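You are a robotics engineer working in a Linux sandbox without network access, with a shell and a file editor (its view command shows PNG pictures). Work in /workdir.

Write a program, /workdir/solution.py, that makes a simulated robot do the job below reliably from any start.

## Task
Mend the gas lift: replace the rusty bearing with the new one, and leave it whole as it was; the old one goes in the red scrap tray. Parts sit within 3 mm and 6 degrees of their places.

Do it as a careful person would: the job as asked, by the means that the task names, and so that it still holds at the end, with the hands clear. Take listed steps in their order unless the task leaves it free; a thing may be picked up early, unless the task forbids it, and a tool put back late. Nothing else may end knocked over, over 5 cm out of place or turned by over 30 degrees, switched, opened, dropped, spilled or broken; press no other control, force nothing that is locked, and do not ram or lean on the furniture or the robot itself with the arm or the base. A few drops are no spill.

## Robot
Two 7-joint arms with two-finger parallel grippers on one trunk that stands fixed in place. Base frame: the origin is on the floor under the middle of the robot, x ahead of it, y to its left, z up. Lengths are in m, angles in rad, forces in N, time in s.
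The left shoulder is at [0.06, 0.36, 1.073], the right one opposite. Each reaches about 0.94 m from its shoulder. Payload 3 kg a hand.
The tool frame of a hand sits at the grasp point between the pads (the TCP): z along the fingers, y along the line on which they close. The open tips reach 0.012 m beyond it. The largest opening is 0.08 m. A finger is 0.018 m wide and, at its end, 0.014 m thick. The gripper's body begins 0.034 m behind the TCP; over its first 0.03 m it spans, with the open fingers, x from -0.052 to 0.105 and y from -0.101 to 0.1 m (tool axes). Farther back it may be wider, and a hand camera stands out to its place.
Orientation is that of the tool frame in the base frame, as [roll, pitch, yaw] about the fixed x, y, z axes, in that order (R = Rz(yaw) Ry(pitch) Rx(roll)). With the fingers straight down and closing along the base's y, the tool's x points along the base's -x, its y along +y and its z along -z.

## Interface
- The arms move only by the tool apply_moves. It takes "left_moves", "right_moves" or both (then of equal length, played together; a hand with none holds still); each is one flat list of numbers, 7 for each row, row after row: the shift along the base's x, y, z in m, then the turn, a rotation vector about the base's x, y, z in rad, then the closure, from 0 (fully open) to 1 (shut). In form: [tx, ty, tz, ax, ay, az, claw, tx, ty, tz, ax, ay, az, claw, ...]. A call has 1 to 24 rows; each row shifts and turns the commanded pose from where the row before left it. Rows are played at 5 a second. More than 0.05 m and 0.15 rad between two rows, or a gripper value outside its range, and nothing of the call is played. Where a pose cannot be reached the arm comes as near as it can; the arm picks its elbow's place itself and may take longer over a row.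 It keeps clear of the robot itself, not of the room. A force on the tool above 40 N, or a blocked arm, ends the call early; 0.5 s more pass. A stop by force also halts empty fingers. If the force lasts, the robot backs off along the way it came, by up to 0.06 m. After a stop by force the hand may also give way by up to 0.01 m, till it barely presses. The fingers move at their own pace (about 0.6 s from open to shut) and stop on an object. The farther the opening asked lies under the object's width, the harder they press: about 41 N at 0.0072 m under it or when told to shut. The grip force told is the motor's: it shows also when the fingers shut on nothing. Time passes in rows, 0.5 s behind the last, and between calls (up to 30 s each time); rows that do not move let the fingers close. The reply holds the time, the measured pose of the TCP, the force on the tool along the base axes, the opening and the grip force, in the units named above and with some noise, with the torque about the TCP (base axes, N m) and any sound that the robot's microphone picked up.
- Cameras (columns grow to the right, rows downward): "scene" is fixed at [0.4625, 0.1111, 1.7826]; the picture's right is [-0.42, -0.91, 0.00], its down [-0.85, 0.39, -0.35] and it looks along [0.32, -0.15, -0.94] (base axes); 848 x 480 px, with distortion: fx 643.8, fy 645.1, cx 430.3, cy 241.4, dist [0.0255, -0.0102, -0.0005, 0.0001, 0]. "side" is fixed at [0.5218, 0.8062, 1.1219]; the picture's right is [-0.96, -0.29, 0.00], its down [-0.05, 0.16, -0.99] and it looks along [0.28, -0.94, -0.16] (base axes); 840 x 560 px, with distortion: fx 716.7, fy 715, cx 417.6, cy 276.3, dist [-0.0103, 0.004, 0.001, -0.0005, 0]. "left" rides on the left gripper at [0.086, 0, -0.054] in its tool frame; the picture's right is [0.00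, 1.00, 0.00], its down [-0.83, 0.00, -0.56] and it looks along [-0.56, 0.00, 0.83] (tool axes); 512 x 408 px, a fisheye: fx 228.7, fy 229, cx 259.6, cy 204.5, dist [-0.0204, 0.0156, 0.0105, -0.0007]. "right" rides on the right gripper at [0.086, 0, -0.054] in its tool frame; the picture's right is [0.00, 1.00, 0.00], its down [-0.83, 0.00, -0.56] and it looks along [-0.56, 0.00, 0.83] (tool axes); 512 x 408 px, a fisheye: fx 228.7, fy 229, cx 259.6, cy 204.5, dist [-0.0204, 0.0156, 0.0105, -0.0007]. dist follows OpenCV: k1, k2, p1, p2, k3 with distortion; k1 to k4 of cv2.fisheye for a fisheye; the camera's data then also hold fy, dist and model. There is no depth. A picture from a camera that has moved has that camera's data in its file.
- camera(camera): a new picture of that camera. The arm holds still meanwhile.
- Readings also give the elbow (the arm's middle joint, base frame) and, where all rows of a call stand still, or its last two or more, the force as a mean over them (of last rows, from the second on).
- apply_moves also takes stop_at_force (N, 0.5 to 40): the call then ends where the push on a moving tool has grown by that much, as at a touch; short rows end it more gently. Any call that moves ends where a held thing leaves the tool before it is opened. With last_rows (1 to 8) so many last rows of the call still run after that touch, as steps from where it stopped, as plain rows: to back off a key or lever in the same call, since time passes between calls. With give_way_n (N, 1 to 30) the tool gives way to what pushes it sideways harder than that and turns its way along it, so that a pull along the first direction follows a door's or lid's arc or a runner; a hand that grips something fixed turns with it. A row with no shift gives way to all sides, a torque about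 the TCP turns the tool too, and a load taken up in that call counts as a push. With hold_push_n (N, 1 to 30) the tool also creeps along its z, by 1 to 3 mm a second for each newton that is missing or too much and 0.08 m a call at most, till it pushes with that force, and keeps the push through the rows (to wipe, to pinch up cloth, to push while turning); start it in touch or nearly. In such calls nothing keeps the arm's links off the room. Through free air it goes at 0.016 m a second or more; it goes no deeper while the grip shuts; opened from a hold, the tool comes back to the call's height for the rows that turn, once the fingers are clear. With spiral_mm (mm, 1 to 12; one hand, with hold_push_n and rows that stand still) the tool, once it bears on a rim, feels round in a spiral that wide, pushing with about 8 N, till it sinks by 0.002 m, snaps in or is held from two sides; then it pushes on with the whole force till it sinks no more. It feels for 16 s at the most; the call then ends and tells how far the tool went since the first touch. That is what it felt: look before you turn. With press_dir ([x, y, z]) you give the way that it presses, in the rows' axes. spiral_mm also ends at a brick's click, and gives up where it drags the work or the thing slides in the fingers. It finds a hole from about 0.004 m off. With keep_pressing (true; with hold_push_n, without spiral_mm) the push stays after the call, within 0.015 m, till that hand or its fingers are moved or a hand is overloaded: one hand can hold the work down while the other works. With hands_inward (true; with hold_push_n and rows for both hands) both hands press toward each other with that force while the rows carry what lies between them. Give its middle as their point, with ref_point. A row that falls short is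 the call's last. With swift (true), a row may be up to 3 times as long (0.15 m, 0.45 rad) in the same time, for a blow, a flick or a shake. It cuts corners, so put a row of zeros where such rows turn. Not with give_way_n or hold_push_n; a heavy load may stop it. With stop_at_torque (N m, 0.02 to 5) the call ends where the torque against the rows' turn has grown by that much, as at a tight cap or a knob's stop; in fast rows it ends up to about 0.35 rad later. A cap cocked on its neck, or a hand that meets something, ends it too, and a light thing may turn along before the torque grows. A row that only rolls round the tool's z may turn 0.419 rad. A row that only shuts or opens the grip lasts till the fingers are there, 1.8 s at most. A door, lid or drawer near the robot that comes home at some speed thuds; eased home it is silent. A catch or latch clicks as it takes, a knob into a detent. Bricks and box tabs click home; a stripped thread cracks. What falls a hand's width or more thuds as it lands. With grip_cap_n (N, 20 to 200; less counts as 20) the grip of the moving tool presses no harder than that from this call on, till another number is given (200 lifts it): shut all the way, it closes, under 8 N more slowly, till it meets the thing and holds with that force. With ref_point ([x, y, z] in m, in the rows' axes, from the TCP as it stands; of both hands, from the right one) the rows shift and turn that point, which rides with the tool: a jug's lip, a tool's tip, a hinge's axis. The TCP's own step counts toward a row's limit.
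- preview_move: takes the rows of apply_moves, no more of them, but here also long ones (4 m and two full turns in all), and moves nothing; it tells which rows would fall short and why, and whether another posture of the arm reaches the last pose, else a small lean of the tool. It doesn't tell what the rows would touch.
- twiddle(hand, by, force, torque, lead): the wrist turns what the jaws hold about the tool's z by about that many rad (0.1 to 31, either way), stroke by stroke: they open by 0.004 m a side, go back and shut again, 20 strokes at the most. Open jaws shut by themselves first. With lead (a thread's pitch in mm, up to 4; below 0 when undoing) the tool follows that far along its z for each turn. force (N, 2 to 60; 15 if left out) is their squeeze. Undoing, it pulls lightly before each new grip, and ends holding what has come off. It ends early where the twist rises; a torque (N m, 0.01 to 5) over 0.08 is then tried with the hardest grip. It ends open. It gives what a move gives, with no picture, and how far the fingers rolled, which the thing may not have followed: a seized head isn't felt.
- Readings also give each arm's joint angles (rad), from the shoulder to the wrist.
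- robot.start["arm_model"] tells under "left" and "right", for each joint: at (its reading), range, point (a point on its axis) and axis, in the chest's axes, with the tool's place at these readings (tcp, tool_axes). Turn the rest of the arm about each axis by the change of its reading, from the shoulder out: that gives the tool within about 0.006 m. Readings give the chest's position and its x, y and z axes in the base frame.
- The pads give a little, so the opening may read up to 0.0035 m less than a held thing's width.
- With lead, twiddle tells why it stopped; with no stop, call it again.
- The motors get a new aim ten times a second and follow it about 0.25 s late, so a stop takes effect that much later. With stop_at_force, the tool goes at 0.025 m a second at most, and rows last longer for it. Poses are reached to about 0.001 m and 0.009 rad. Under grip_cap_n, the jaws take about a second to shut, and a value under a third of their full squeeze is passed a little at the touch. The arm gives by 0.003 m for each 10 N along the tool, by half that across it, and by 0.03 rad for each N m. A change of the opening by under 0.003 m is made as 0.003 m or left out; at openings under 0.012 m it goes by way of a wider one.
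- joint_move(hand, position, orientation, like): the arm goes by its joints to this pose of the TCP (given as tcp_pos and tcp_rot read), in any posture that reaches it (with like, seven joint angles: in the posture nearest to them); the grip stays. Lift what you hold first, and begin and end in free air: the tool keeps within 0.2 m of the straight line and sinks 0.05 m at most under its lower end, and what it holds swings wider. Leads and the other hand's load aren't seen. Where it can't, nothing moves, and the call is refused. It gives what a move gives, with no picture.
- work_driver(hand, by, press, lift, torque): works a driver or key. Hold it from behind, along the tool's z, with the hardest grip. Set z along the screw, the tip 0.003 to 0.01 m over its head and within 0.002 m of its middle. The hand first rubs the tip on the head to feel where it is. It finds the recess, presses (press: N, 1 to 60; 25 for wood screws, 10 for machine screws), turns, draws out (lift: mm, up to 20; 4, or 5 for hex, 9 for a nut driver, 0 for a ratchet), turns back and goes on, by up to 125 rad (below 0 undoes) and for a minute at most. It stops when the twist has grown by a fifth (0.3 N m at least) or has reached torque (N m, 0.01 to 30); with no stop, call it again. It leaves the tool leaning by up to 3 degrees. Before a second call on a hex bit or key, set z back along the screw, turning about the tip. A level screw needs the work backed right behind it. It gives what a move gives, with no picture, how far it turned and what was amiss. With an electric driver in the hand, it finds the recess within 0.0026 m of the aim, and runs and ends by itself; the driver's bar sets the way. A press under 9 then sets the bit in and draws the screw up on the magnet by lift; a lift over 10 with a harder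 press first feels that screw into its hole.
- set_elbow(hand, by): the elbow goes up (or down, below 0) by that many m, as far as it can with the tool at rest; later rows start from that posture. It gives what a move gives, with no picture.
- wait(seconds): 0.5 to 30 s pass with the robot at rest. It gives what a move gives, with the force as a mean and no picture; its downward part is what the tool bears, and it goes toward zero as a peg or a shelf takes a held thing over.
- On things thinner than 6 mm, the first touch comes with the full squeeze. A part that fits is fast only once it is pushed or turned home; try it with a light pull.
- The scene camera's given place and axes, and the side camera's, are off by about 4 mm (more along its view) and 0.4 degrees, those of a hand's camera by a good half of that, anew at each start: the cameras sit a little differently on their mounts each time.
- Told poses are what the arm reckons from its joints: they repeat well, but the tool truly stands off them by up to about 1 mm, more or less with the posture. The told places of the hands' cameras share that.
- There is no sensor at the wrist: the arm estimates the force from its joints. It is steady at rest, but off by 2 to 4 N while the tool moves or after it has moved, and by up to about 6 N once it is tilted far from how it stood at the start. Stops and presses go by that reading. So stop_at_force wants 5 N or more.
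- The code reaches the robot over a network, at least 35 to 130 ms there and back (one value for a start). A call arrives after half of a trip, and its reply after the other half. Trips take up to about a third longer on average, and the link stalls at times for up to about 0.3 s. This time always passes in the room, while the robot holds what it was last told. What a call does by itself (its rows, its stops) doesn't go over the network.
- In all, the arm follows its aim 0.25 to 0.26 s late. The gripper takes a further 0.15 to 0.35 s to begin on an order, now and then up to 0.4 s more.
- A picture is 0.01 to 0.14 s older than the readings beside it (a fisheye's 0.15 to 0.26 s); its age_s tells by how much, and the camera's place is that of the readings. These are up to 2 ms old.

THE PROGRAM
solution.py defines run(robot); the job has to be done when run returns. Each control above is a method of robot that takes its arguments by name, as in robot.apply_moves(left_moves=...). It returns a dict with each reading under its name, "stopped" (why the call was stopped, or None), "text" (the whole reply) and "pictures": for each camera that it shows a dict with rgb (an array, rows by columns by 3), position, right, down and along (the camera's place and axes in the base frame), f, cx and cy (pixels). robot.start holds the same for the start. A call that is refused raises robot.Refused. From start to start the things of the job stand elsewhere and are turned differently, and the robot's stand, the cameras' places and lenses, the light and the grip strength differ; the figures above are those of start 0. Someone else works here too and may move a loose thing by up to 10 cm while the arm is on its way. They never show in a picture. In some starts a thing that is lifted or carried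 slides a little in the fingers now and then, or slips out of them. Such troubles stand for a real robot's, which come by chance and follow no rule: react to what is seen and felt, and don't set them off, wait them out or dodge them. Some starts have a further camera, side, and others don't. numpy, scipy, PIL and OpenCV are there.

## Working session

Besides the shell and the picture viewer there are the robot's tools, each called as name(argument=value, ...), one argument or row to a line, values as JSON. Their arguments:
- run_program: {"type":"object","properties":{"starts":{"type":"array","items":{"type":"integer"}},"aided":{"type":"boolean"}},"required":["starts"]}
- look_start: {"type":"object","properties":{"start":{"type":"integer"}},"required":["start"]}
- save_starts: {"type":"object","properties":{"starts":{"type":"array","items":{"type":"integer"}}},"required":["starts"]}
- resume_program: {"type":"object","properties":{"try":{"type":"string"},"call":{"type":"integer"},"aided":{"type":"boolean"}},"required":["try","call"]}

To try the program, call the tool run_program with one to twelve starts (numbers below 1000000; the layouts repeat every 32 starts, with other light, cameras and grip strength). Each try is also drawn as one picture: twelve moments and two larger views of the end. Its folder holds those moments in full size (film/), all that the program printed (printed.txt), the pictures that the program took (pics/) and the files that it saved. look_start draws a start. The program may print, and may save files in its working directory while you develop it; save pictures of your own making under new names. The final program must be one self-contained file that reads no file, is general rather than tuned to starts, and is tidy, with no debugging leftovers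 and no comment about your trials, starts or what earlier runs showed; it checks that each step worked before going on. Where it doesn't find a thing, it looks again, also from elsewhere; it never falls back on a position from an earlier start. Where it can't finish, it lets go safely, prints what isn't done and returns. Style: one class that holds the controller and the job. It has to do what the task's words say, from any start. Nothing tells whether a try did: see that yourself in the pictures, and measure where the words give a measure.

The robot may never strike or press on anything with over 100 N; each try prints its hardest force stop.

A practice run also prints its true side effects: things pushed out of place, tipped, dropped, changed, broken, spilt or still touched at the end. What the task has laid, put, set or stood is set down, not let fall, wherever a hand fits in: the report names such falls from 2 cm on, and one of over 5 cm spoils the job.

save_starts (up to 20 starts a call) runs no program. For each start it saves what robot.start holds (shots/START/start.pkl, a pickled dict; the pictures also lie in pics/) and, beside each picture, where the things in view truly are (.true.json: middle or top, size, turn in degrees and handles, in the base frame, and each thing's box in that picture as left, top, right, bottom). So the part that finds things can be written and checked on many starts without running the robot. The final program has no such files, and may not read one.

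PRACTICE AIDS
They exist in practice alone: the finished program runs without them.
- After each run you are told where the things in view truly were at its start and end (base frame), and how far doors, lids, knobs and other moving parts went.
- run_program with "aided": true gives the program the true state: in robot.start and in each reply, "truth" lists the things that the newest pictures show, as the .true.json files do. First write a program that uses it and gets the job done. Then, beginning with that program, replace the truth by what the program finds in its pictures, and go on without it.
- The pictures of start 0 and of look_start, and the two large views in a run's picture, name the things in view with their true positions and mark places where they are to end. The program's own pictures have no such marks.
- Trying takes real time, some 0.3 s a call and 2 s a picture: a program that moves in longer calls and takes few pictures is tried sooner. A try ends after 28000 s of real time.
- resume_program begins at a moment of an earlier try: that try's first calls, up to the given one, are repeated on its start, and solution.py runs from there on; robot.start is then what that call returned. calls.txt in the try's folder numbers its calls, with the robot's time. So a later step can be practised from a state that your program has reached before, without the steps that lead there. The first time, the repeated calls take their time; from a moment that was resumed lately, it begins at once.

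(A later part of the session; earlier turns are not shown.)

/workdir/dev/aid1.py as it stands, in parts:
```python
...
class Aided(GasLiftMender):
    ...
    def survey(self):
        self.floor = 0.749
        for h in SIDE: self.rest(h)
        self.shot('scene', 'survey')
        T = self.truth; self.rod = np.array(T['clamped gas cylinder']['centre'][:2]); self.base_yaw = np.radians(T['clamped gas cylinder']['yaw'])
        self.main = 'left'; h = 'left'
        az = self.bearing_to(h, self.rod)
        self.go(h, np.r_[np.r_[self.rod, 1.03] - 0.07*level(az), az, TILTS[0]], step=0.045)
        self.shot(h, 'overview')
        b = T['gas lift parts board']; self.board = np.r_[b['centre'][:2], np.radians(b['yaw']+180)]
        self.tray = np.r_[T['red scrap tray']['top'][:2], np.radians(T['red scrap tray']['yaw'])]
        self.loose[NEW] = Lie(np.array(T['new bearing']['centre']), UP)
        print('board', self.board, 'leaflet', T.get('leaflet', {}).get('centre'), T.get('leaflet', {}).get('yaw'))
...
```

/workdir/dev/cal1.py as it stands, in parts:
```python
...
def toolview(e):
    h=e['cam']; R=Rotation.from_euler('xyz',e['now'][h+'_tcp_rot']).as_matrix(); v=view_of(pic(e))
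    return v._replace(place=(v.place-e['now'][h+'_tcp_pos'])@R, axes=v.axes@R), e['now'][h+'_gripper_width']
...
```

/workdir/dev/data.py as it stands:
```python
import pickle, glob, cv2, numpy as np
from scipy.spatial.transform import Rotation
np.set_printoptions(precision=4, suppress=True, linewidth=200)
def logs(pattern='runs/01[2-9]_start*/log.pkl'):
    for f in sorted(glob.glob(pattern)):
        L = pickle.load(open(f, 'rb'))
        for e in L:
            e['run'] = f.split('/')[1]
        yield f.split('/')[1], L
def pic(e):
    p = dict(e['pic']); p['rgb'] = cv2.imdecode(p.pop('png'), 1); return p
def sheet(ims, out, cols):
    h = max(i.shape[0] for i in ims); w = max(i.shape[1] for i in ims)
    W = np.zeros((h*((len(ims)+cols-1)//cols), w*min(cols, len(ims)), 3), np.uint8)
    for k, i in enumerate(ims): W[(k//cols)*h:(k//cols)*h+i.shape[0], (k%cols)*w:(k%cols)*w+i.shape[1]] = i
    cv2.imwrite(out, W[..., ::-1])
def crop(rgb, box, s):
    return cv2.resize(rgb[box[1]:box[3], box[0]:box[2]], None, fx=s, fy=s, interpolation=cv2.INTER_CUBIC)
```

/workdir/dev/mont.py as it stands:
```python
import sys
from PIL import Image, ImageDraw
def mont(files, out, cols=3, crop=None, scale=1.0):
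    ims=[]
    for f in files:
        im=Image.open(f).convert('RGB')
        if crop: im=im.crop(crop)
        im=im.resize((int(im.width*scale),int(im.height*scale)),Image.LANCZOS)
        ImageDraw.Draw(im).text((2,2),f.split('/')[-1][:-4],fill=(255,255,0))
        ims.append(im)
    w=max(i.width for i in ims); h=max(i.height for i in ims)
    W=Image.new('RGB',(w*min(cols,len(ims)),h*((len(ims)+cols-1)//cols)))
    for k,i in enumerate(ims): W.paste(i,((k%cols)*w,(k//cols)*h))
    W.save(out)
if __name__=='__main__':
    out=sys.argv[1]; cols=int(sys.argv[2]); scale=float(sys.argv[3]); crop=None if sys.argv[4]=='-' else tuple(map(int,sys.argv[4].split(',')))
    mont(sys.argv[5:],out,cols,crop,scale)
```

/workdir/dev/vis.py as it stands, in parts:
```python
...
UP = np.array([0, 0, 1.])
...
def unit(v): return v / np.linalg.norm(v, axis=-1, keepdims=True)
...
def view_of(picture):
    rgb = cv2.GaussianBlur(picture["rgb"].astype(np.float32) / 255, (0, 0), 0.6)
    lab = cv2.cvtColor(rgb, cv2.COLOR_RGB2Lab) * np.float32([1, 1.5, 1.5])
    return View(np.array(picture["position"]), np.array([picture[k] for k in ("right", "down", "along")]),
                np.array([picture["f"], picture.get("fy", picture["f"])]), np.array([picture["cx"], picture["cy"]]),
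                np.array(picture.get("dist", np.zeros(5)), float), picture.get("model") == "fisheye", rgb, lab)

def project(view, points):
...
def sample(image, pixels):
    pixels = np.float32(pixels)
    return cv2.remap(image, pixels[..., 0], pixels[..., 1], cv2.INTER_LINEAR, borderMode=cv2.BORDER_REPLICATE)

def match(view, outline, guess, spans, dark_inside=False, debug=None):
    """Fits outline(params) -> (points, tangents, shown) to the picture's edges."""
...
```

View /workdir/v/a.png

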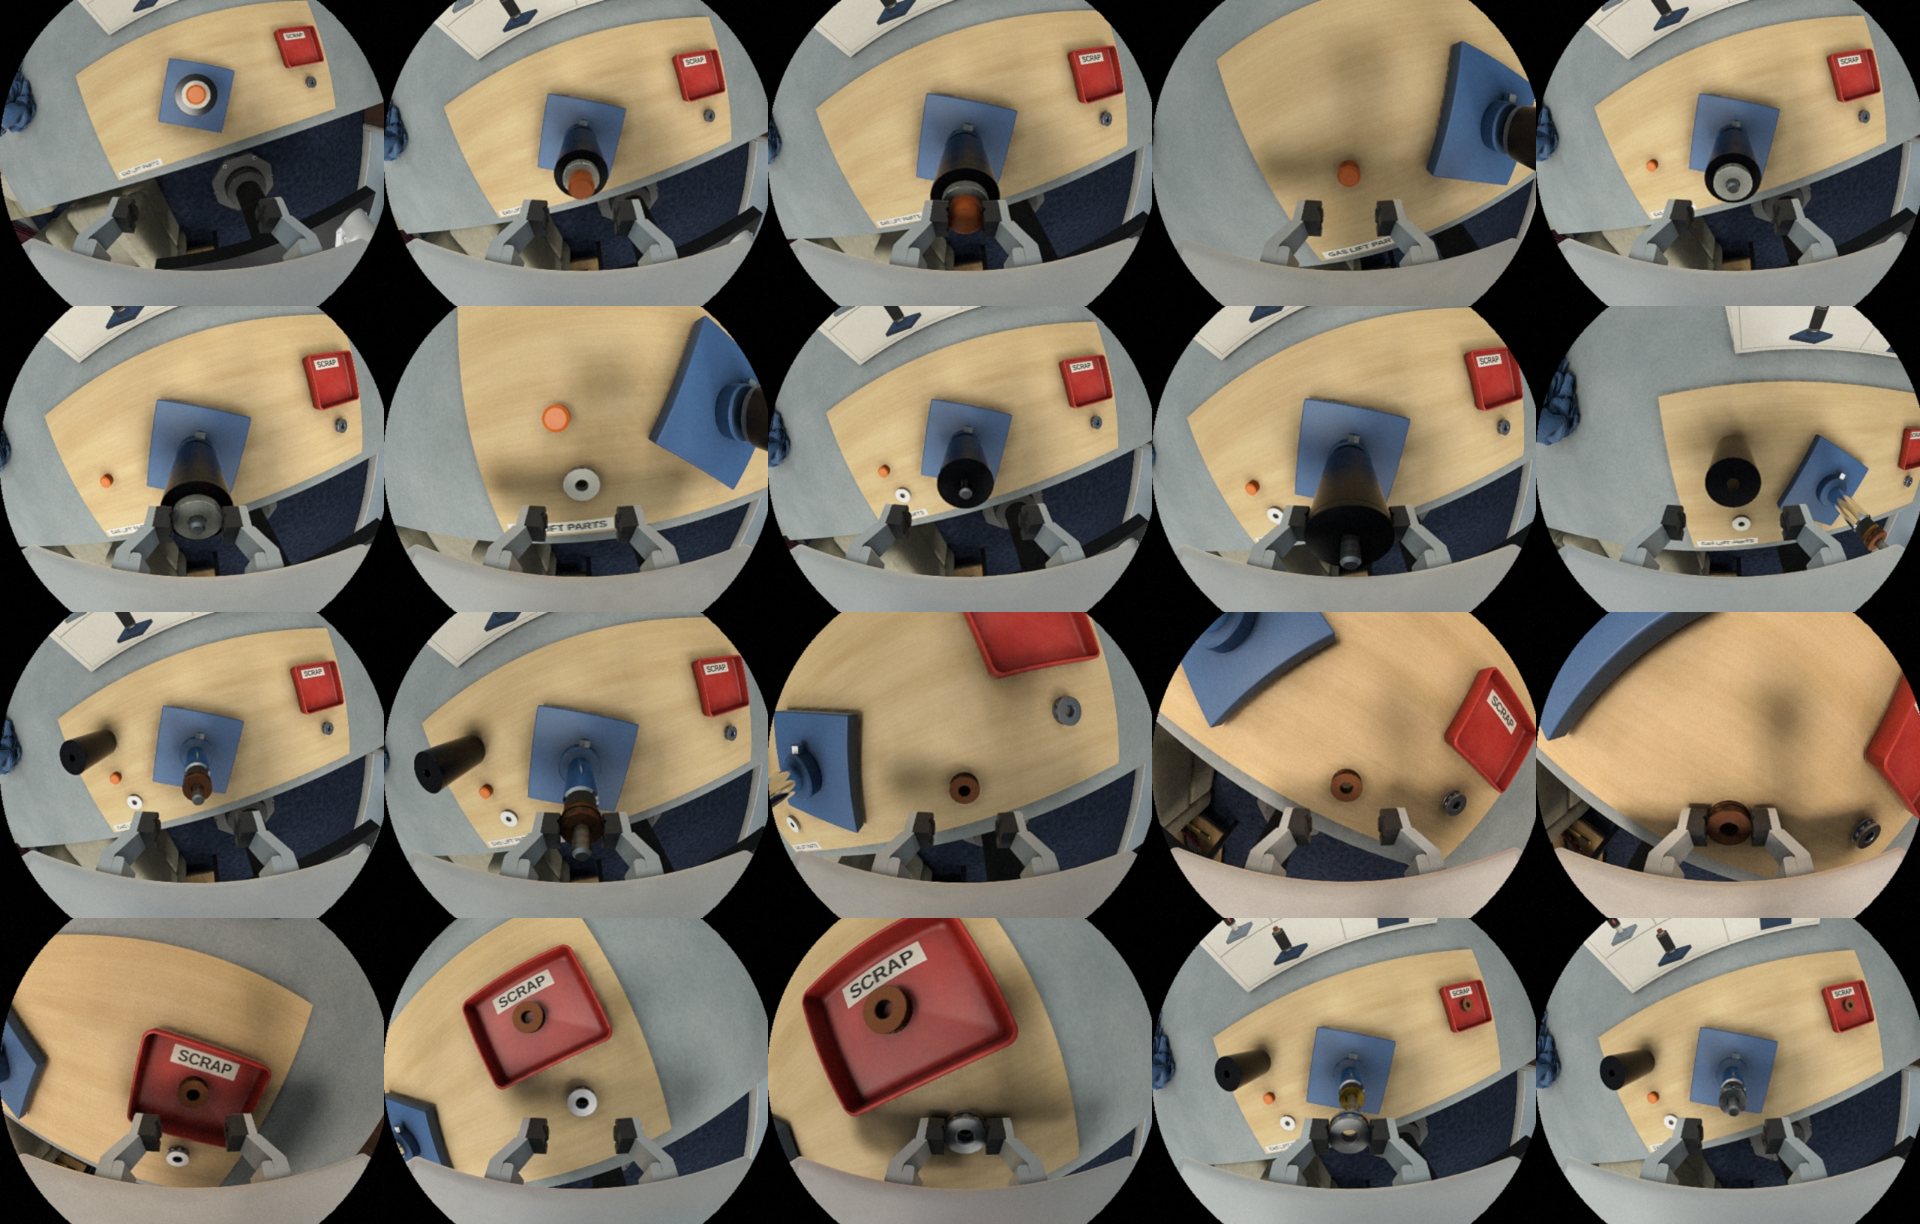

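```bash
cd /workdir; python3 dev/cal1.py | head -30
```

```text
012_start1 left overview 0.08 [0.48 0.35 2.6 ] 0.5 [np.float64(-0.22), np.float64(0.03), np.float64(-0.04), np.float64(-0.83)]
012_start1 left loose 0.034 [ 1.87 -0.45 -3.34] 0.54 [np.float64(-0.17), np.float64(-0.15), np.float64(0.54), np.float64(1.04)]
012_start1 left loose 0.0443 [1.42 0.04 1.96] 0.43 [np.float64(-1.6), np.float64(0.06), np.float64(-0.06), np.float64(0.47)]
012_start1 left loose 0.0631 [1.2  0.06 1.72] 0.52 [np.float64(0.59), np.float64(0.03), np.float64(-0.26), np.float64(0.76)]
012_start1 left loose 0.0396 [ 1.63 -0.32 -3.17] 0.5 [np.float64(-0.14), np.float64(-0.23), np.float64(0.5), np.float64(-0.17)]
012_start1 right loose 0.042 [3.16 0.65 0.02] 0.39 [np.float64(-0.08), np.float64(-0.01), np.float64(0.39), np.float64(0.06)]
012_start1 right loose 0.0397 [ 7.04 -1.32  1.1 ] 0.47 [np.float64(-0.7), np.float64(-0.02), np.float64(-1.16), np.float64(0.17)]
012_start1 left loose 0.0426 [ 0.9  -0.08  1.61] 0.45 [np.float64(0.59), np.float64(0.23), np.float64(-0.83), np.float64(0.58)]
012_start1 left loose 0.0662 [0.99 0.05 2.14] 0.53 [np.float64(-0.58), np.float64(0.01), np.float64(-0.21), np.float64(0.78)]
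012_start1 left loose 0.0458 [ 1.47 -0.2  -2.24] 0.51 [np.float64(-0.27), np.float64(-0.14), np.float64(-0.54), np.float64(0.7)]
012_start1 left loose 0.0365 [1.74 0.29 1.91] 0.45 [np.float64(-1.38), np.float64(-0.08), np.float64(-1.08), np.float64(0.48)]
013_start3 left overview 0.0801 [ 0.39 -0.15  0.78] 0.53 [np.float64(0.05), np.float64(0.21), np.float64(-0.15), np.float64(-1.91)]
013_start3 left loose 0.0339 [ 1.89 -0.1   0.57] 0.46 [np.float64(-0.01), np.float64(0.2), np.float64(-1.25), np.float64(0.28)]
013_start3 left loose 0.0445 [ 0.46 -0.16  1.29] 0.49 [np.float64(0.26), np.float64(0.32), np.float64(-0.85), np.float64(0.45)]
013_start3 left loose 0.063 [1.01 0.4  1.49] 0.55 [np.float64(0.35), np.float64(0.36), np.float64(-0.4), np.float64(0.64)]
013_start3 left loose 0.0398 [ 1.44 -0.   -3.3 ] 0.55 [np.float64(-0.06), np.float64(-0.12), np.float64(-0.67), np.float64(0.48)]
013_start3 right loose 0.042 [0.86 0.83 4.53] 0.46 [np.float64(-0.2), np.float64(-0.19), np.float64(-0.12), np.float64(1.58)]
013_start3 right loose 0.0398 [1.6  0.51 3.04] 0.45 [np.float64(-0.29), np.float64(0.31), np.float64(-1.06), np.float64(0.06)]
013_start3 left loose 0.0426 [ 1.44 -0.83 -3.03] 0.55 [np.float64(-0.1), np.float64(-0.18), np.float64(-0.03), np.float64(0.21)]
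013_start3 left loose 0.0661 [0.28 0.29 1.51] 0.55 [np.float64(-0.13), np.float64(0.13), np.float64(-0.33), np.float64(0.62)]
013_start3 left loose 0.0462 [0.91 0.53 1.6 ] 0.5 [np.float64(-0.1), np.float64(0.24), np.float64(-0.76), np.float64(0.46)]
013_start3 left loose 0.0356 [ 0.94 -0.04  1.3 ] 0.46 [np.float64(1.61), np.float64(0.11), np.float64(-1.17), np.float64(0.36)]
```

View /workdir/v/a.png

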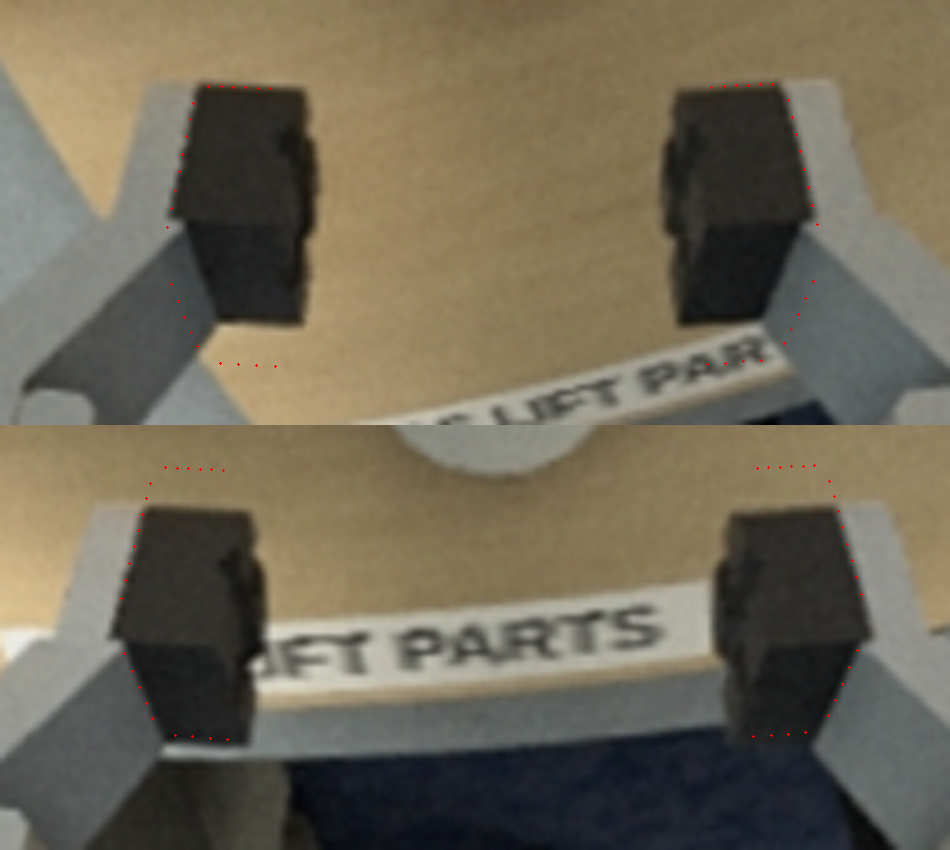

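```bash
cd /workdir; cat > dev/cal2.py <<'E'
import sys; sys.path.insert(0,'dev')
from data import *; from vis import *
from cal1 import toolview
def pad_edges(w, m):
    xa, zt, yo, zr, xb, yo2 = m
    P=[]; T=[]
    for s in (1,-1):
        h=w/2
        for a,b,n in [((xa,h+.002,zt),(xa,h+yo-.001,zt),6),((xa,h+yo,zt-.002),(xa,h+yo,zr+.002),8),((xa-.004,h+yo2,zr),(xb+.003,h+yo2,zr),5),((xb,h+yo2-.0012,zr),(xb,h+.0018,zr),5)]:
            a=np.array(a)*[1,s,1]; b=np.array(b)*[1,s,1]
            P+=list(np.linspace(a,b,n)); T+=[unit(b-a)*s]*n
    return np.array(P),np.array(T)
def cal(v,w,m,dbg=None):
    P,T=pad_edges(w,m)
    return match(v,lambda q:(P+q,T,np.ones(len(P),bool)),np.zeros(3),[0.005]*3,True,dbg)
if __name__=='__main__':
    M=np.array([0.0085,0.012,0.0082,-0.0022,-0.0085,0.0075])
    V=[(r,e,*toolview(e)) for r,L in logs() for e in L if e['cam']!='scene' and e['tag'] in ('loose','overview','stack')]
    seg=[(0,6),(6,14),(14,19),(19,24)]
    R=[];ims=[]
    for r,e,v,w in V:
        d={}; q,s=cal(v,w,M,d)
        rest=d['rest'].reshape(2,-1); tr=d['trust'].reshape(2,-1)
        m=[np.median(rest[:,a:b]) for a,b in seg]
        R.append(np.r_[w*1000,q*1000,s,m])
        if r.endswith(('t1','t3')): print(r,e['cam'],e['tag'].ljust(8),R[-1].round(2))
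        if len(ims)<2 and e['tag']=='loose':
            im=crop(pic(e)['rgb'],(165,250,355,335),5)
            for p in d['pixels']: cv2.circle(im,tuple(np.rint((p-[165,250]+.5)*5-.5).astype(int)),1,(255,0,0),-1)
            ims.append(im)
    R=np.array(R); print(np.median(R,0)); print(np.median(R[R[:,4]>.7],0))
    sheet(ims,'v/a.png',1)
E
python3 dev/cal2.py
```

```text
012_start1 left overview [80.    1.56  0.33 -2.13  0.57 -0.3  -0.03 -0.01 -0.04]
012_start1 left stack    [42.    3.07  0.38 -3.08  0.59 -0.04  0.04 -0.22  0.74]
012_start1 left loose    [34.    3.03 -0.45 -3.8   0.83 -0.05  0.15 -0.44  0.06]
012_start1 left stack    [52.    2.72  0.81 -3.36  0.59  0.01 -0.   -0.01 -0.52]
012_start1 left loose    [44.3   2.72  0.   -3.53  0.78 -0.12  0.09 -0.21  0.16]
012_start1 left stack    [72.3   2.06 -0.1  -2.65  0.57 -0.62 -0.09  0.25 -0.03]
012_start1 left loose    [63.1   2.44  0.06 -3.12  0.8   0.02 -0.01 -0.07  0.23]
012_start1 left stack    [48.1   2.77 -0.53 -3.21  0.59 -0.03  0.03 -0.02 -1.04]
012_start1 left loose    [39.6   2.81 -0.36 -3.68  0.65 -0.04  0.1  -0.18 -1.57]
012_start1 right loose    [42.    7.53 -0.8  -3.33  0.7  -0.15  0.12 -0.29  0.26]
012_start1 right loose    [39.7   8.06 -1.1  -3.61  0.65 -1.07  0.06 -0.29  0.05]
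012_start1 left loose    [42.6   2.23 -0.05 -3.2   0.84  0.02  0.07 -0.33  0.22]
012_start1 left stack    [39.2   2.32 -0.34 -3.37  0.73 -0.01  0.09 -0.31  0.69]
012_start1 left loose    [66.2   2.17  0.07 -2.65  0.81  0.07 -0.01 -0.15  0.26]
012_start1 left stack    [62.8   2.14 -0.26 -3.01  0.58  0.11 -0.05  0.06 -0.31]
012_start1 left loose    [45.8   2.62 -0.2  -2.72  0.77 -0.03  0.09 -0.17  0.04]
012_start1 left stack    [44.5   2.7  -0.27 -2.95  0.59 -0.07  0.02 -0.03 -1.36]
012_start1 left loose    [36.5   3.16  0.26 -2.93  0.82 -0.14  0.08 -0.4   0.22]
012_start1 left stack    [34.    3.32 -0.36 -3.51  0.55 -0.79  0.16 -0.27  1.4 ]
013_start3 left overview [80.1   1.48 -0.15 -3.98  0.67 -0.13  0.04 -0.05  0.03]
013_start3 left stack    [42.    2.34 -0.18 -3.39  0.72 -0.1   0.11 -0.21  1.02]
013_start3 left loose    [33.9   3.19 -0.08 -4.24  0.9  -0.15  0.22 -0.37 -0.03]
013_start3 left stack    [52.1   2.05  0.02 -3.01  0.7  -0.04  0.03 -0.08 -1.3 ]
013_start3 left loose    [44.5   1.87 -0.15 -3.54  0.9  -0.01  0.1  -0.29  0.23]
013_start3 left stack    [72.5   2.01  0.03 -2.55  0.62  0.04 -0.04  0.08  0.07]
013_start3 left loose    [63.    2.24  0.41 -3.32  0.89  0.04  0.02 -0.23  0.3 ]
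013_start3 left stack    [47.9   2.79  1.32 -3.12  0.71 -0.09  0.06 -0.16 -1.1 ]
013_start3 left loose    [39.8   2.55 -0.01 -3.72  0.71 -0.09  0.15 -0.28 -1.94]
013_start3 right loose    [42.    2.16  0.85 -1.24  0.71 -0.07  0.13 -0.32  0.26]
013_start3 right loose    [39.8   2.96  0.54 -1.84  0.62 -1.69  0.13 -0.43  0.15]
013_start3 left loose    [42.6   2.64 -0.83 -3.58  0.9  -0.04  0.09 -0.28  0.02]
013_start3 left stack    [38.9   2.8  -0.36 -3.64  0.71 -0.14  0.17 -0.3   1.38]
013_start3 left loose    [66.1   1.5   0.34 -3.27  0.88  0.1   0.04 -0.09  0.3 ]
013_start3 left stack    [62.2   1.87 -0.12 -2.84  0.66  0.03 -0.03 -0.02 -1.5 ]
013_start3 left loose    [46.2   2.26  0.54 -3.23  0.91 -0.06  0.1  -0.32  0.11]
013_start3 left stack    [43.7   2.71 -0.09 -4.25  0.71 -0.13  0.11 -0.24 -0.54]
013_start3 left loose    [35.6   2.41 -0.03 -3.61  0.89 -0.14  0.25 -0.35 -0.01]
013_start3 left stack    [33.9   3.19  0.2  -3.58  0.7  -0.13  0.17 -0.41 -1.8 ]
[43.9     2.7909  0.0566 -3.266   0.7709 -0.0459  0.0794 -0.2846  0.0581]
[43.7     2.751   0.0074 -2.9031  0.8203 -0.0434  0.1006 -0.2984  0.0686]
```

View /workdir/v/a.png

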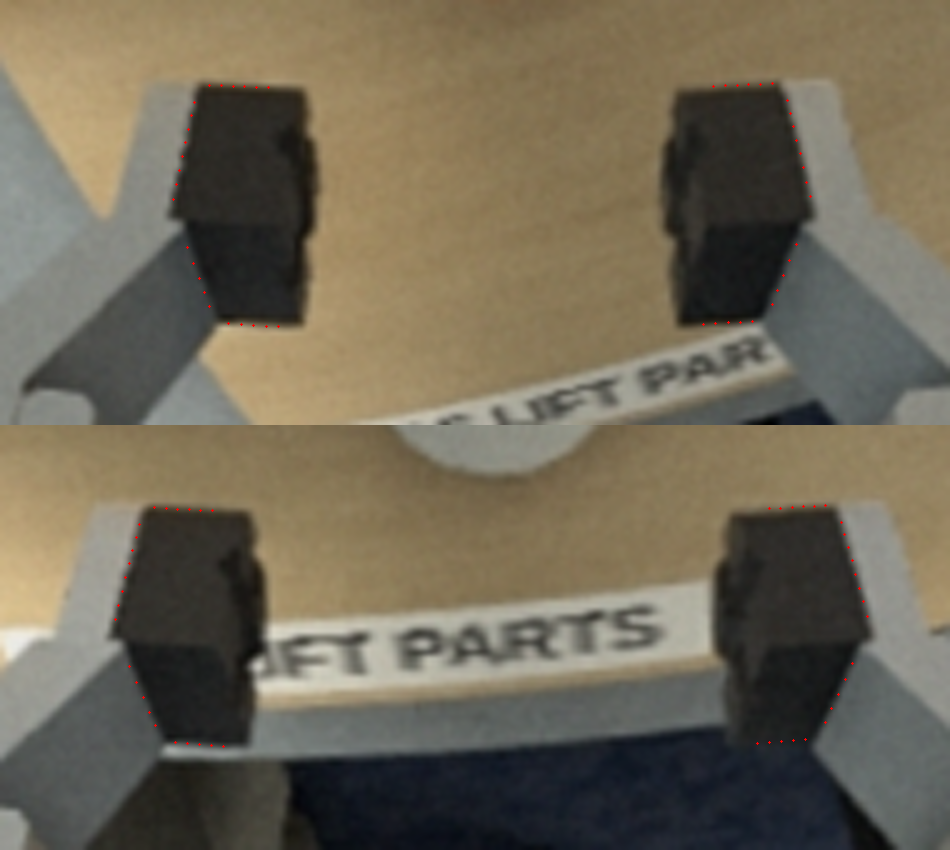

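```bash
cd /workdir; cat >> dev/vis.py <<'E'

def circle(centre, axis, radius, count=40):
    """Points on a circle and their outward directions."""
    first = unit(np.cross(axis, [0.6, 0.3, 0.2]))
    angles = np.linspace(0, 2 * np.pi, count, endpoint=False)[:, None]
    outward = np.cos(angles) * first + np.sin(angles) * np.cross(axis, first)
    return centre + radius * outward, outward

def cylinder_outline(eye, centre, axis, radius, height, hole=0):
    if (eye - centre) @ axis < 0:
        axis = -axis
    top, outward = circle(centre + axis * height / 2, axis, radius)
    around = np.cross(axis, outward)
    every = np.ones(len(top), bool)
    facing = ((eye - top) * outward).sum(1) > 0.003
    edges = [(top, around, every | ((eye - top) @ axis > 0)), (top - axis * height, around, facing)]
    if hole:
        edges.append((circle(centre + axis * height / 2, axis, hole)[0][::2], around[::2], every[::2]))
    sight = eye - centre - ((eye - centre) @ axis) * axis
    share = min(radius / np.linalg.norm(sight), 1)
    along = np.linspace(-0.4, 0.4, int(height / 0.005) + 1)[:, None] * height * axis
    for side in (1, -1):
        foot = centre + radius * (share * unit(sight) + side * np.sqrt(1 - share ** 2) * np.cross(axis, unit(sight)))
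        edges.append((foot + along, np.tile(axis, (len(along), 1)), np.full(len(along), share < 0.7)))
    return [np.concatenate(column) for column in zip(*edges)]
E
cat > dev/cal3.py <<'E'
import sys; sys.path.insert(0,'dev')
from data import *; from vis import *
from cal1 import toolview
from cal2 import cal
P={'cap':('retaining cap',.010,.016,0),'washer':('nylon washer',.015,.008,.0055),'column':('lift column',.025,.105,.0055),'rusty bearing':('rusty bearing',.013,.012,.0055),'new bearing':('new bearing',.013,.012,.0055)}
if __name__=='__main__':
  ims=[]
  for r,L in logs():
    for e in L:
        if e['tag']!='loose': continue
        n,rad,h,hole=P[e['part']]; t=e['truth'][n]; v=view_of(pic(e)); c=np.array(t['centre']); d={}
        hd=e['cam']; R=Rotation.from_euler('xyz',e['now'][hd+'_tcp_rot']).as_matrix()
        q,s=match(v,lambda q:cylinder_outline(v.place,c+R@q,UP,rad,h,hole),np.zeros(3),[.005]*3,False,d)
        if r.endswith(('t1','t3')): print(r,hd,e['part'].ljust(14),(q*1000).round(1),round(s,2))
        if r.endswith('t3') and len(ims)<10:
            m=np.rint(d['pixels'].mean(0)).astype(int); w=55 if h>.1 else 33; box=(m[0]-w,m[1]-w,m[0]+w,m[1]+w); sc=330//(2*w)
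            im=crop(pic(e)['rgb'],box,sc)
            for p in d['pixels']: cv2.circle(im,tuple(np.rint((p-box[:2]+.5)*sc-.5).astype(int)),1,(0,255,0),-1)
            ims.append(im)
  sheet(ims,'v/a.png',5)
E
python3 dev/cal3.py
```

```text
012_start1 left cap            [ 0.1 -1.1  2.6] 0.59
012_start1 left washer         [ 5.  -0.2 -4.6] 0.69
012_start1 left column         [-1.9  0.3  4.6] 0.53
012_start1 left rusty bearing  [ 0.5 -0.3  0.8] 0.64
012_start1 right rusty bearing  [ 8.6 -1.9 -2. ] 0.63
012_start1 right rusty bearing  [ 4.6 -1.4  1.8] 0.5
012_start1 left new bearing    [ 1.9 -0.1 -1.8] 0.76
012_start1 left column         [-1.1  1.7  1.6] 0.54
012_start1 left washer         [ 4.7 -0.  -4.4] 0.65
012_start1 left cap            [2.  0.4 0. ] 0.64
013_start3 left cap            [ 0.4 -0.2  2.2] 0.67
013_start3 left washer         [ 4.1 -1.  -4. ] 0.67
013_start3 left column         [-1.1  0.5  2.7] 0.59
013_start3 left rusty bearing  [ 0.7 -0.   0.4] 0.7
013_start3 right rusty bearing  [1.1 0.1 2. ] 0.65
013_start3 right rusty bearing  [ 1.1 -0.6  3.2] 0.5
013_start3 left new bearing    [ 0.8 -0.6  0.5] 0.65
013_start3 left column         [-2.5  0.5  2.2] 0.59
013_start3 left washer         [ 4.4  0.8 -4.4] 0.7
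013_start3 left cap            [0.3 1.2 1.1] 0.65
```

View /workdir/v/a.png

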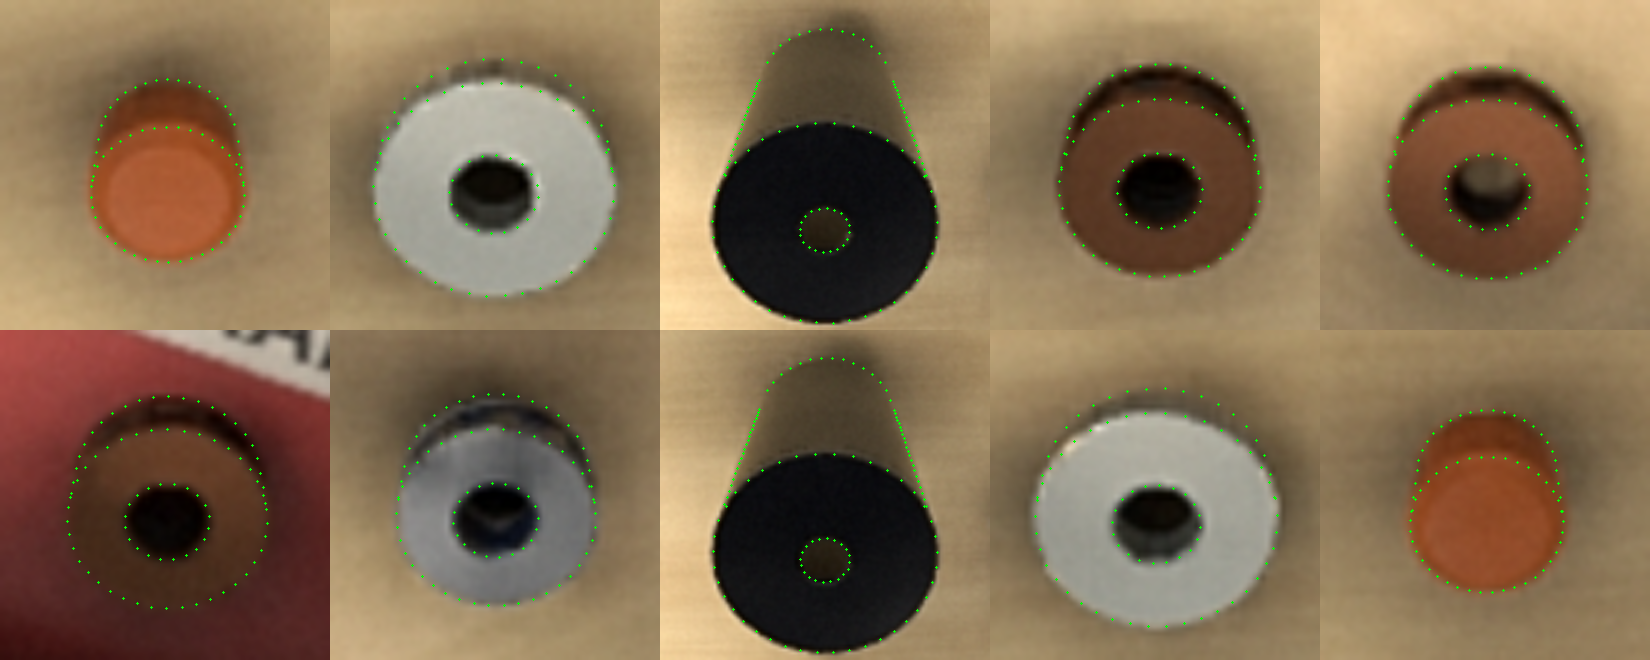

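```bash
cd /workdir; cat > dev/cal4.py <<'E'
import sys; sys.path.insert(0,'dev')
from data import *; from vis import *
from cal1 import toolview
from cal2 import cal
V=[(r+e['cam'],e,*toolview(e)) for r,L in logs() for e in L if e['cam']!='scene' and e['tag'] in ('loose','overview')]
for M in [np.array([0.0085,0.012,0.0082,-0.0022,-0.0085,0.0075]),np.array([0.0105,0.0100,0.009,-0.0042,-0.0065,0.0080]),np.array([0.009,0.0105,0.0095,-0.0042,-0.009,0.0086]),np.array([0.009,0.0105,0.010,-0.0042,-0.009,0.009])]:
    R=[];K=[]
    for r,e,v,w in V:
        d={}; q,s=cal(v,w,M,d); rest=d['rest'].reshape(2,-1)
        if s>.65: R.append(np.r_[w*1000,q*1000,s,[np.median(rest[:,a:b]) for a,b in [(0,6),(6,14),(14,19),(19,24)]]]); K.append(r)
    R=np.array(R); K=np.array(K); D=R.copy()
    for k in set(K): D[K==k]-=R[K==k].mean(0)
    sl=D[:,0]@D[:,1:4]/(D[:,0]@D[:,0])
    print(M,len(R),'slope/40mm',sl*40,'std',(D[:,1:4]-np.outer(D[:,0],sl)).std(0),'mean',np.mean([R[K==k].mean(0) for k in set(K)],0).round(2))
E
python3 dev/cal4.py
```

```text
[ 0.0085  0.012   0.0082 -0.0022 -0.0085  0.0075] 84 slope/40mm [-1.1094  0.211   0.666 ] std [0.248  0.286  0.2731] mean [44.95  3.9   0.28 -3.84  0.81 -0.15  0.11 -0.32  0.1 ]
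[ 0.0105  0.01    0.009  -0.0042 -0.0065  0.008 ] 90 slope/40mm [-0.4775  0.1314 -0.0188] std [0.2733 0.2875 0.3097] mean [44.69  0.25  0.28 -0.84  0.77  0.23 -0.04 -0.05  0.42]
[ 0.009   0.0105  0.0095 -0.0042 -0.009   0.0086] 94 slope/40mm [ 0.2882  0.3065 -0.2917] std [0.273  0.2971 0.2716] mean [44.71  0.41  0.31  0.14  0.82 -0.29  0.03 -0.06 -0.01]
[ 0.009   0.0105  0.01   -0.0042 -0.009   0.009 ] 93 slope/40mm [ 0.7576  0.1437 -0.7705] std [0.2707 0.2926 0.2813] mean [45.08 -0.71  0.3   0.85  0.81  0.03 -0.03 -0.01  0.18]
```

```bash
cd /workdir; cat > dev/cal5.py <<'E'
import sys; sys.path.insert(0,'dev')
from data import *; from vis import *
from cal1 import toolview
from cal2 import cal
from cal3 import P
M=np.array([0.009,0.0105,0.0093,-0.0040,-0.009,0.0084])
E={}
for r,L in logs():
    C={}
    for h in ('left','right'):
        Q=[cal(*toolview(e),M) for e in L if e['cam']==h and e['tag'] in('overview','loose')]
        if Q: C[h]=np.median([q for q,s in Q],0); print(r,h,(C[h]*1000).round(1),'first',((Q[0][0]-C[h])*1000).round(1),round(Q[0][1],2))
    row=[]
    for e in L:
        if e['tag']!='loose': continue
        n,rad,h,hole=P[e['part']]; t=e['truth'][n]; v=view_of(pic(e)); c=np.array(t['centre']); d={}
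        hd=e['cam']; R=Rotation.from_euler('xyz',e['now'][hd+'_tcp_rot']).as_matrix()
        v=v._replace(place=v.place-R@C[hd])
        ax=unit(R[:,0]*[1,1,0]); ay=R[:,1]
        q,s=match(v,lambda q:cylinder_outline(v.place,c+ax*q[0]+ay*q[1],UP,rad+q[2],h,hole),np.zeros(3),[.005,.005,.001],False,d)
        E.setdefault(e['part'],[]).append(np.r_[q*1000,s]); row.append(f"{hd[0]}{e['part'][:3]} {q[0]*1000:.1f},{q[1]*1000:.1f}")
    print('    ',' | '.join(row))
for k,v in E.items(): print(k,np.mean(v,0).round(2),np.std(v,0).round(2))
E
python3 dev/cal5.py
```

```text
012_start1 left [-0.4  0.1  0.4] first [-0.2  0.3  0.5] 0.55
012_start1 right [ 5.  -1.1  0.1] first [-0.3  0.3  0.1] 0.73
     lcap 2.1,-1.2 | lwas 0.6,-0.2 | lcol 1.9,0.1 | lrus 1.0,-0.4 | rrus 1.5,-0.9 | rrus 1.0,-0.3 | lnew 0.1,-0.2 | lcol 0.3,1.6 | lwas 0.5,-0.0 | lcap 1.8,0.4
012_start2 left [-0.3 -3.   1.4] first [-0.   0.3 -0.5] 0.64
012_start2 right [ 3.  -0.4 -0.7] first [-0.2  0.2 -0. ] 0.91
     lcap 2.4,0.6 | lwas 0.6,-0.4 | lcol 1.8,-0.4 | lrus 0.1,-0.9 | rrus 0.7,-1.9 | rrus 1.2,-0.3 | lnew 2.3,-0.5 | lcol 2.1,-0.4 | lwas 3.0,-0.7 | lcap 3.1,0.4
013_start10 left [ 3.2  2.5 -4.9] first [-0.3 -0.4  0.2] 0.58
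013_start10 right [0.  2.4 2.7] first [-0.4  0.1  0.1] 0.86
     lcap 1.6,-0.6 | lwas 0.7,-0.4 | lcol 0.7,0.9 | lrus 1.6,-1.2 | rrus 0.6,-0.4 | rrus 1.5,-0.5 | lnew 1.3,-1.5 | lcol 0.0,0.7 | lwas 0.5,0.2 | lcap 0.3,0.5
013_start3 left [-0.7 -0.1 -0. ] first [ 0.  -0.1 -1. ] 0.65
013_start3 right [-0.7  0.7  2.3] first [-0.3  0.1  0.3] 0.73
     lcap 2.8,-0.1 | lwas 1.0,-1.1 | lcol 1.7,0.6 | lrus 1.5,0.0 | rrus 1.3,-0.6 | rrus 2.2,-1.2 | lnew 1.6,-0.5 | lcol 0.2,0.6 | lwas 0.9,0.9 | lcap 1.8,1.3
013_start4 left [ 3.1  1.  -1.8] first [-0.4 -0.3 -0.2] 0.66
     lcap 1.5,-1.5 | lwas 1.3,-1.1 | lcol 1.9,-2.2
013_start5 left [ 0.2 -1.8  0.6] first [-0.1  0.  -0. ] 0.63
     lcap 3.0,-1.8 | lwas 1.7,-1.2 | lcol 2.4,-1.1 | lrus 2.0,-1.5 | lnew 2.1,-1.4 | lcol 2.8,-1.1 | lwas 1.6,-0.8 | lcap 2.3,-0.6
013_start6 left [-0.   0.6  5.1] first [ 0.3 -0.2 -0.4] 0.69
013_start6 right [ 3.   3.8 -4.6] first [-0.4 -0.1 -0.1] 0.75
     lcap 2.7,0.2 | lwas 0.5,0.6 | lcol 2.0,0.3 | lrus 2.4,-0.7 | rrus 1.5,-0.5 | rrus 1.3,-0.7 | rnew 1.2,0.3 | rnew 1.5,-0.1 | lnew 1.3,-1.1 | lcol 0.7,0.2 | lwas 1.0,1.1 | lcap 1.8,0.7
013_start7 left [ 1.3  0.5 -1.7] first [-0.   0.3  0.2] 0.67
013_start7 right [ 1.5  0.1 -0.2] first [ 0.1 -0.   0.3] 0.83
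     lcap 1.1,-0.2 | lwas 1.8,-0.9 | lcol 1.5,-1.7 | lrus 0.3,-0.3 | rrus 0.8,-0.5 | rrus 1.6,-1.4 | lnew 1.8,-0.6 | lcol 0.9,-0.1 | lwas 1.3,-0.7 | lcap 1.8,-1.0
013_start8 left [-2.1  0.3  2.8] first [ 0.   0.  -0.4] 0.67
013_start8 right [ 1.1  1.7 -1.1] first [-0.2 -0.2  0.5] 0.76
     lcap 2.0,-0.3 | lwas 2.0,-1.4 | lcol 2.0,-0.9 | lrus 2.2,-0.9 | rrus 1.6,0.2 | rrus 1.2,0.5 | lnew 0.8,-0.5 | lcol 1.5,-0.4 | lwas 1.3,-0.5 | lcap 2.0,-0.0
013_start9 left [-0.3 -0.7 -2.5] first [ 0.3  0.1 -0.3] 0.62
013_start9 right [ 0.  -1.  -4.4] first [ 0.1 -0.1  0.1] 0.9
     lcap 1.9,-0.2 | lwas 1.2,-1.3 | lcol 1.8,-0.9 | lrus 1.0,0.8 | rrus 1.3,0.3 | rrus 0.4,-0.6 | lnew 1.4,-0.0 | lcol 0.9,0.5 | lwas 1.6,-1.1 | lcap 2.8,-0.5
cap [ 2.05 -0.2   0.02  0.66] [0.66 0.77 0.07 0.05]
washer [ 1.21 -0.48  0.74  0.71] [0.63 0.72 0.1  0.06]
column [ 1.42 -0.2  -0.69  0.53] [0.77 0.93 0.26 0.05]
rusty bearing [ 1.26 -0.55  0.12  0.64] [0.58 0.61 0.12 0.08]
new bearing [ 1.4  -0.54  0.13  0.68] [0.58 0.54 0.11 0.08]
```

```bash
cd /workdir; cat > /tmp/a.py <<'E'
import sys; sys.path.insert(0,'dev')
from data import *; from cal3 import P
for r,L in logs():
    row=[]
    for i,e in enumerate(L):
        if e['tag']!='grip1': continue
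        h=e['cam']; R=Rotation.from_euler('xyz',e['now'][h+'_tcp_rot']).as_matrix()
        o=[(np.array(k['truth'][P[e['part']][0]]['centre'])-k['now'][h+'_tcp_pos'])@Rotation.from_euler('xyz',k['now'][h+'_tcp_rot']).as_matrix() for k in (L[i-1],e)]
        row.append(f"{e['part'][:3]} {((o[1]-o[0])*1000).round(1)} t{e['truth'][P[e['part']][0]]['tilt']}")
    print(r,' | '.join(row))
ims=[]
for r,L in logs('runs/013_start[56]/log.pkl'):
    for e in L:
        if e['tag']=='stack': ims.append(crop(pic(e)['rgb'],(200,165,320,285),2))
    for e in L:
        if e['tag']=='grip1': ims.append(crop(pic(e)['rgb'],(180,200,340,360),1.5))
sheet(ims,'v/a.png',6)
E
python3 /tmp/a.py
```

```text
012_start1 new [ 0.5 -0.4 -0. ] t1 | col [ 0.9  0.3 -0.7] t0 | was [-0.2 -0.   0.7] t0 | cap [-0.5 -0.   0.3] t0
012_start2 new [-0.9 -0.1 -0.1] t0 | col [-0.   0.3 -0.6] t0 | was [-0.1 -1.   0.2] t0 | cap [-0.3  0.5  0.3] t0
013_start10 new [-1.2 -0.4  0.2] t0 | col [ 0.4  0.  -0.8] t0 | was [0.3 0.9 0.1] t0 | cap [-0.   0.2 -0.1] t2
013_start3 new [ 0.4 -0.1  0.8] t0 | col [1.2 0.7 0.2] t1 | was [-0.2  0.3  0.4] t0 | cap [0.4 0.8 0.2] t0
013_start4 
013_start5 new [-0.2  0.1 -0. ] t0 | col [0.9 0.1 0.1] t0 | was [ 0.2 -0.4 -0.3] t0 | cap [-0.1  0.7  2.9] t2
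013_start6 new [ 0.2  1.  -0.6] t1 | col [-0.1  1.3  1.1] t0 | was [-0.5  1.2  0.3] t0 | cap [ 0.2 -1.  -0.1] t0
013_start7 new [0.4 0.  0.1] t0 | col [ 0.4 -0.7  0.4] t0 | was [ 0.9 -0.   0. ] t0 | cap [-0.   1.   0.2] t0
013_start8 new [-0.4  0.2 -0. ] t0 | col [ 0.2  1.4 -0.6] t0 | was [-0.7  0.1  0.5] t0 | cap [-0.3 -0.3 -0.2] t0
013_start9 new [-0.3 -0.1 -0.7] t1 | col [1.  0.8 0.2] t0 | was [-0.2 -0.2  0.7] t0 | cap [0.3 0.4 0.2] t0
```

View /workdir/v/a.png

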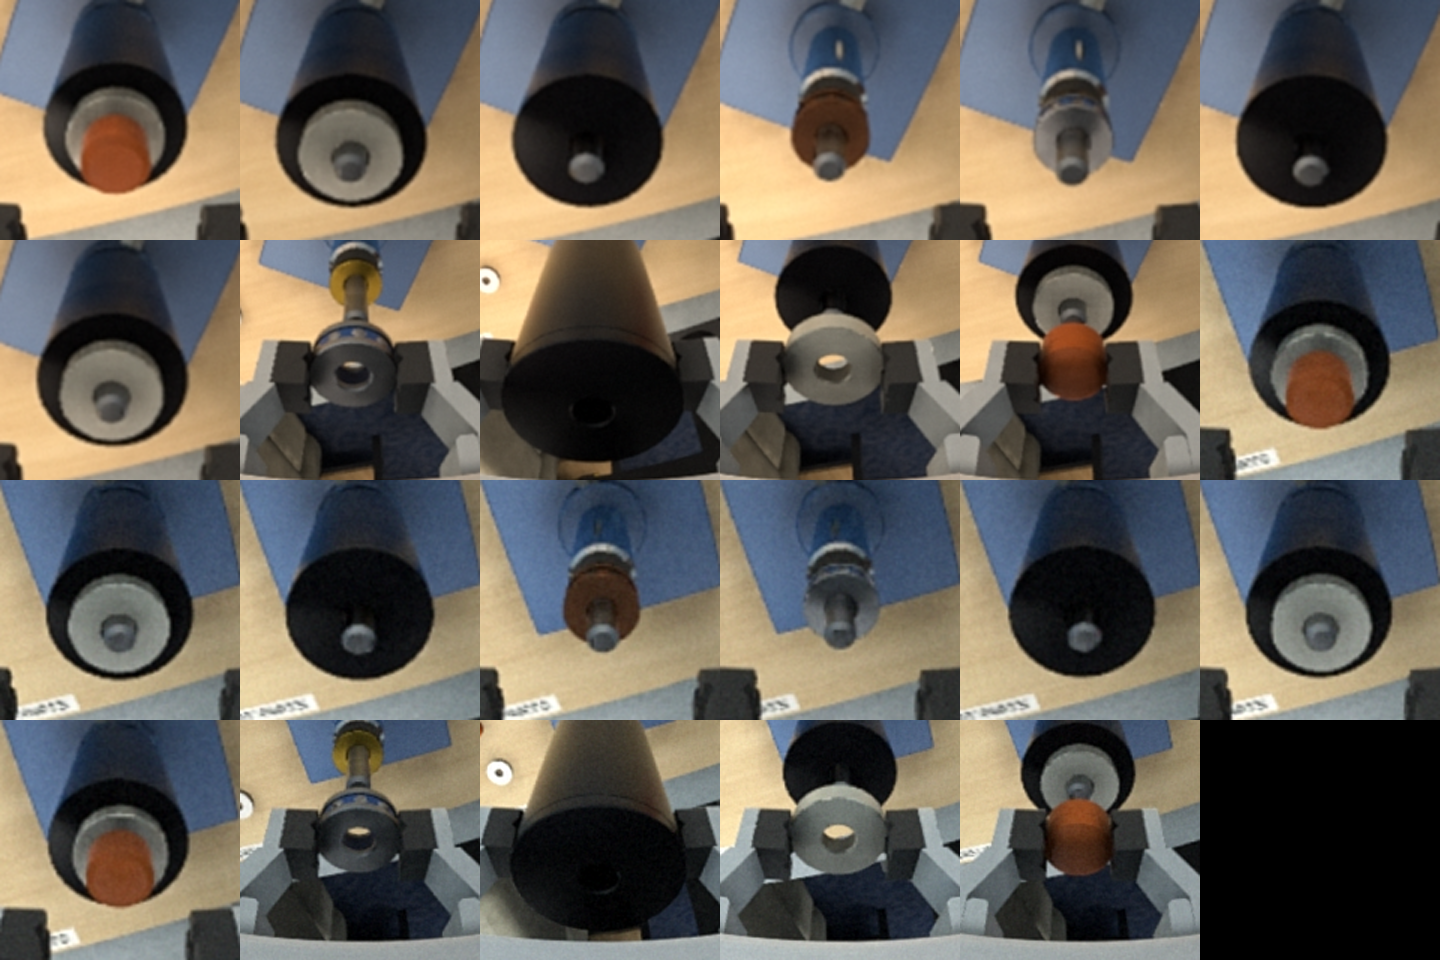

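```bash
cd /workdir; cat > dev/col1.py <<'E'
import sys; sys.path.insert(0,'dev')
from data import *; from vis import *
from cal3 import P
from cal2 import cal; from cal1 import toolview
M=np.array([0.009,0.0105,0.0093,-0.0040,-0.009,0.0084])
import json
def tint(rgb):
    l=np.log(np.asarray(rgb)+0.02); return np.stack([l[...,0]-l[...,1],l[...,2]-l[...,1],l.mean(-1)],-1)
def at(v,pts):
    px=project(v,np.array(pts)); ok=(px[:,0]>3)&(px[:,1]>3)&(px[:,0]<v.rgb.shape[1]-3)&(px[:,1]<v.rgb.shape[0]-3)
    if v.fisheye: ok&=(px[:,1]<260)&(np.linalg.norm(px-v.middle,axis=1)<230)
    if ok.mean()<(.9 if len(pts)<50 else .1): return None
    return np.median(tint(sample(v.rgb,px[ok][None])[0]),0)
S={}
for r,L in logs():
    C={}
    for h in ('left','right'):
        Q=[cal(*toolview(e),M)[0] for e in L if e['cam']==h and e['tag'] in('overview','loose')][:2]
        if Q: C[h]=np.mean(Q,0)
    for e in L:
        if e['tag'] not in('loose','overview','stack','survey'): continue
        v=view_of(pic(e)); T=e['truth']; hd=e['cam']
        if hd!='scene':
            R=Rotation.from_euler('xyz',e['now'][hd+'_tcp_rot']).as_matrix(); v=v._replace(place=v.place-R@C[hd])
        b=np.array(T['gas lift parts board']['centre'])
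        wood=at(v,[b+[x,y,.004] for x in np.linspace(-.12,.12,12) for y in np.linspace(-.27,.27,25)])
        S.setdefault('wood '+hd[0].replace('r','l'),[]).append(wood)
        def add(n,pts):
            c=at(v,pts)
            if c is not None: S.setdefault(n+(' scene' if hd=='scene' else ''),[]).append(c-wood)
        if hd!='scene':
          for k,(n,rad,h,hole) in P.items():
            if n not in e['seen']: continue
            if k in e['stack'] and k!=e['stack'][-1]: continue
            if k=='new bearing' and 'column' in e['stack'] and k in e['stack']: continue
            add(k+(' on' if k in e['stack'] else ''),circle(np.array(T[n]['centre'])+UP*h/2,UP,(rad+hole)/2,16)[0])
        c=np.array(T['clamped gas cylinder']['centre']); c[2]=.769; add('base',circle(c,UP,.055,24)[0])
        c=np.array(T['red scrap tray']['top']); c[2]=.755; add('tray',circle(c,UP,.03,24)[0])
        add('table',[b+[x,y,-.004] for x in np.linspace(-.12,.12,12) for y in (-.33,-.34,-.35,.33,.34,.35)])
for k,v in sorted(S.items()):
    v=np.array(v); print(k.ljust(18),len(v),'med',np.median(v,0).round(2),'min',np.percentile(v,1,0).round(2),'max',np.percentile(v,99,0).round(2))
E
python3 dev/col1.py; python3 dev/mont.py v/a.png 4 0.55 - $(for i in 0 1 2 3 4 5 6 7 8 9 10 11 12 13 14 15; do echo shots/$i/pics/000_scene.png; done)
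```

```text
Traceback (most recent call last):
  File "/workdir/dev/col1.py", line 25, in <module>
    b=np.array(T['gas lift parts board']['centre'])
               ~^^^^^^^^^^^^^^^^^^^^^^^^
KeyError: 'gas lift parts board'
```

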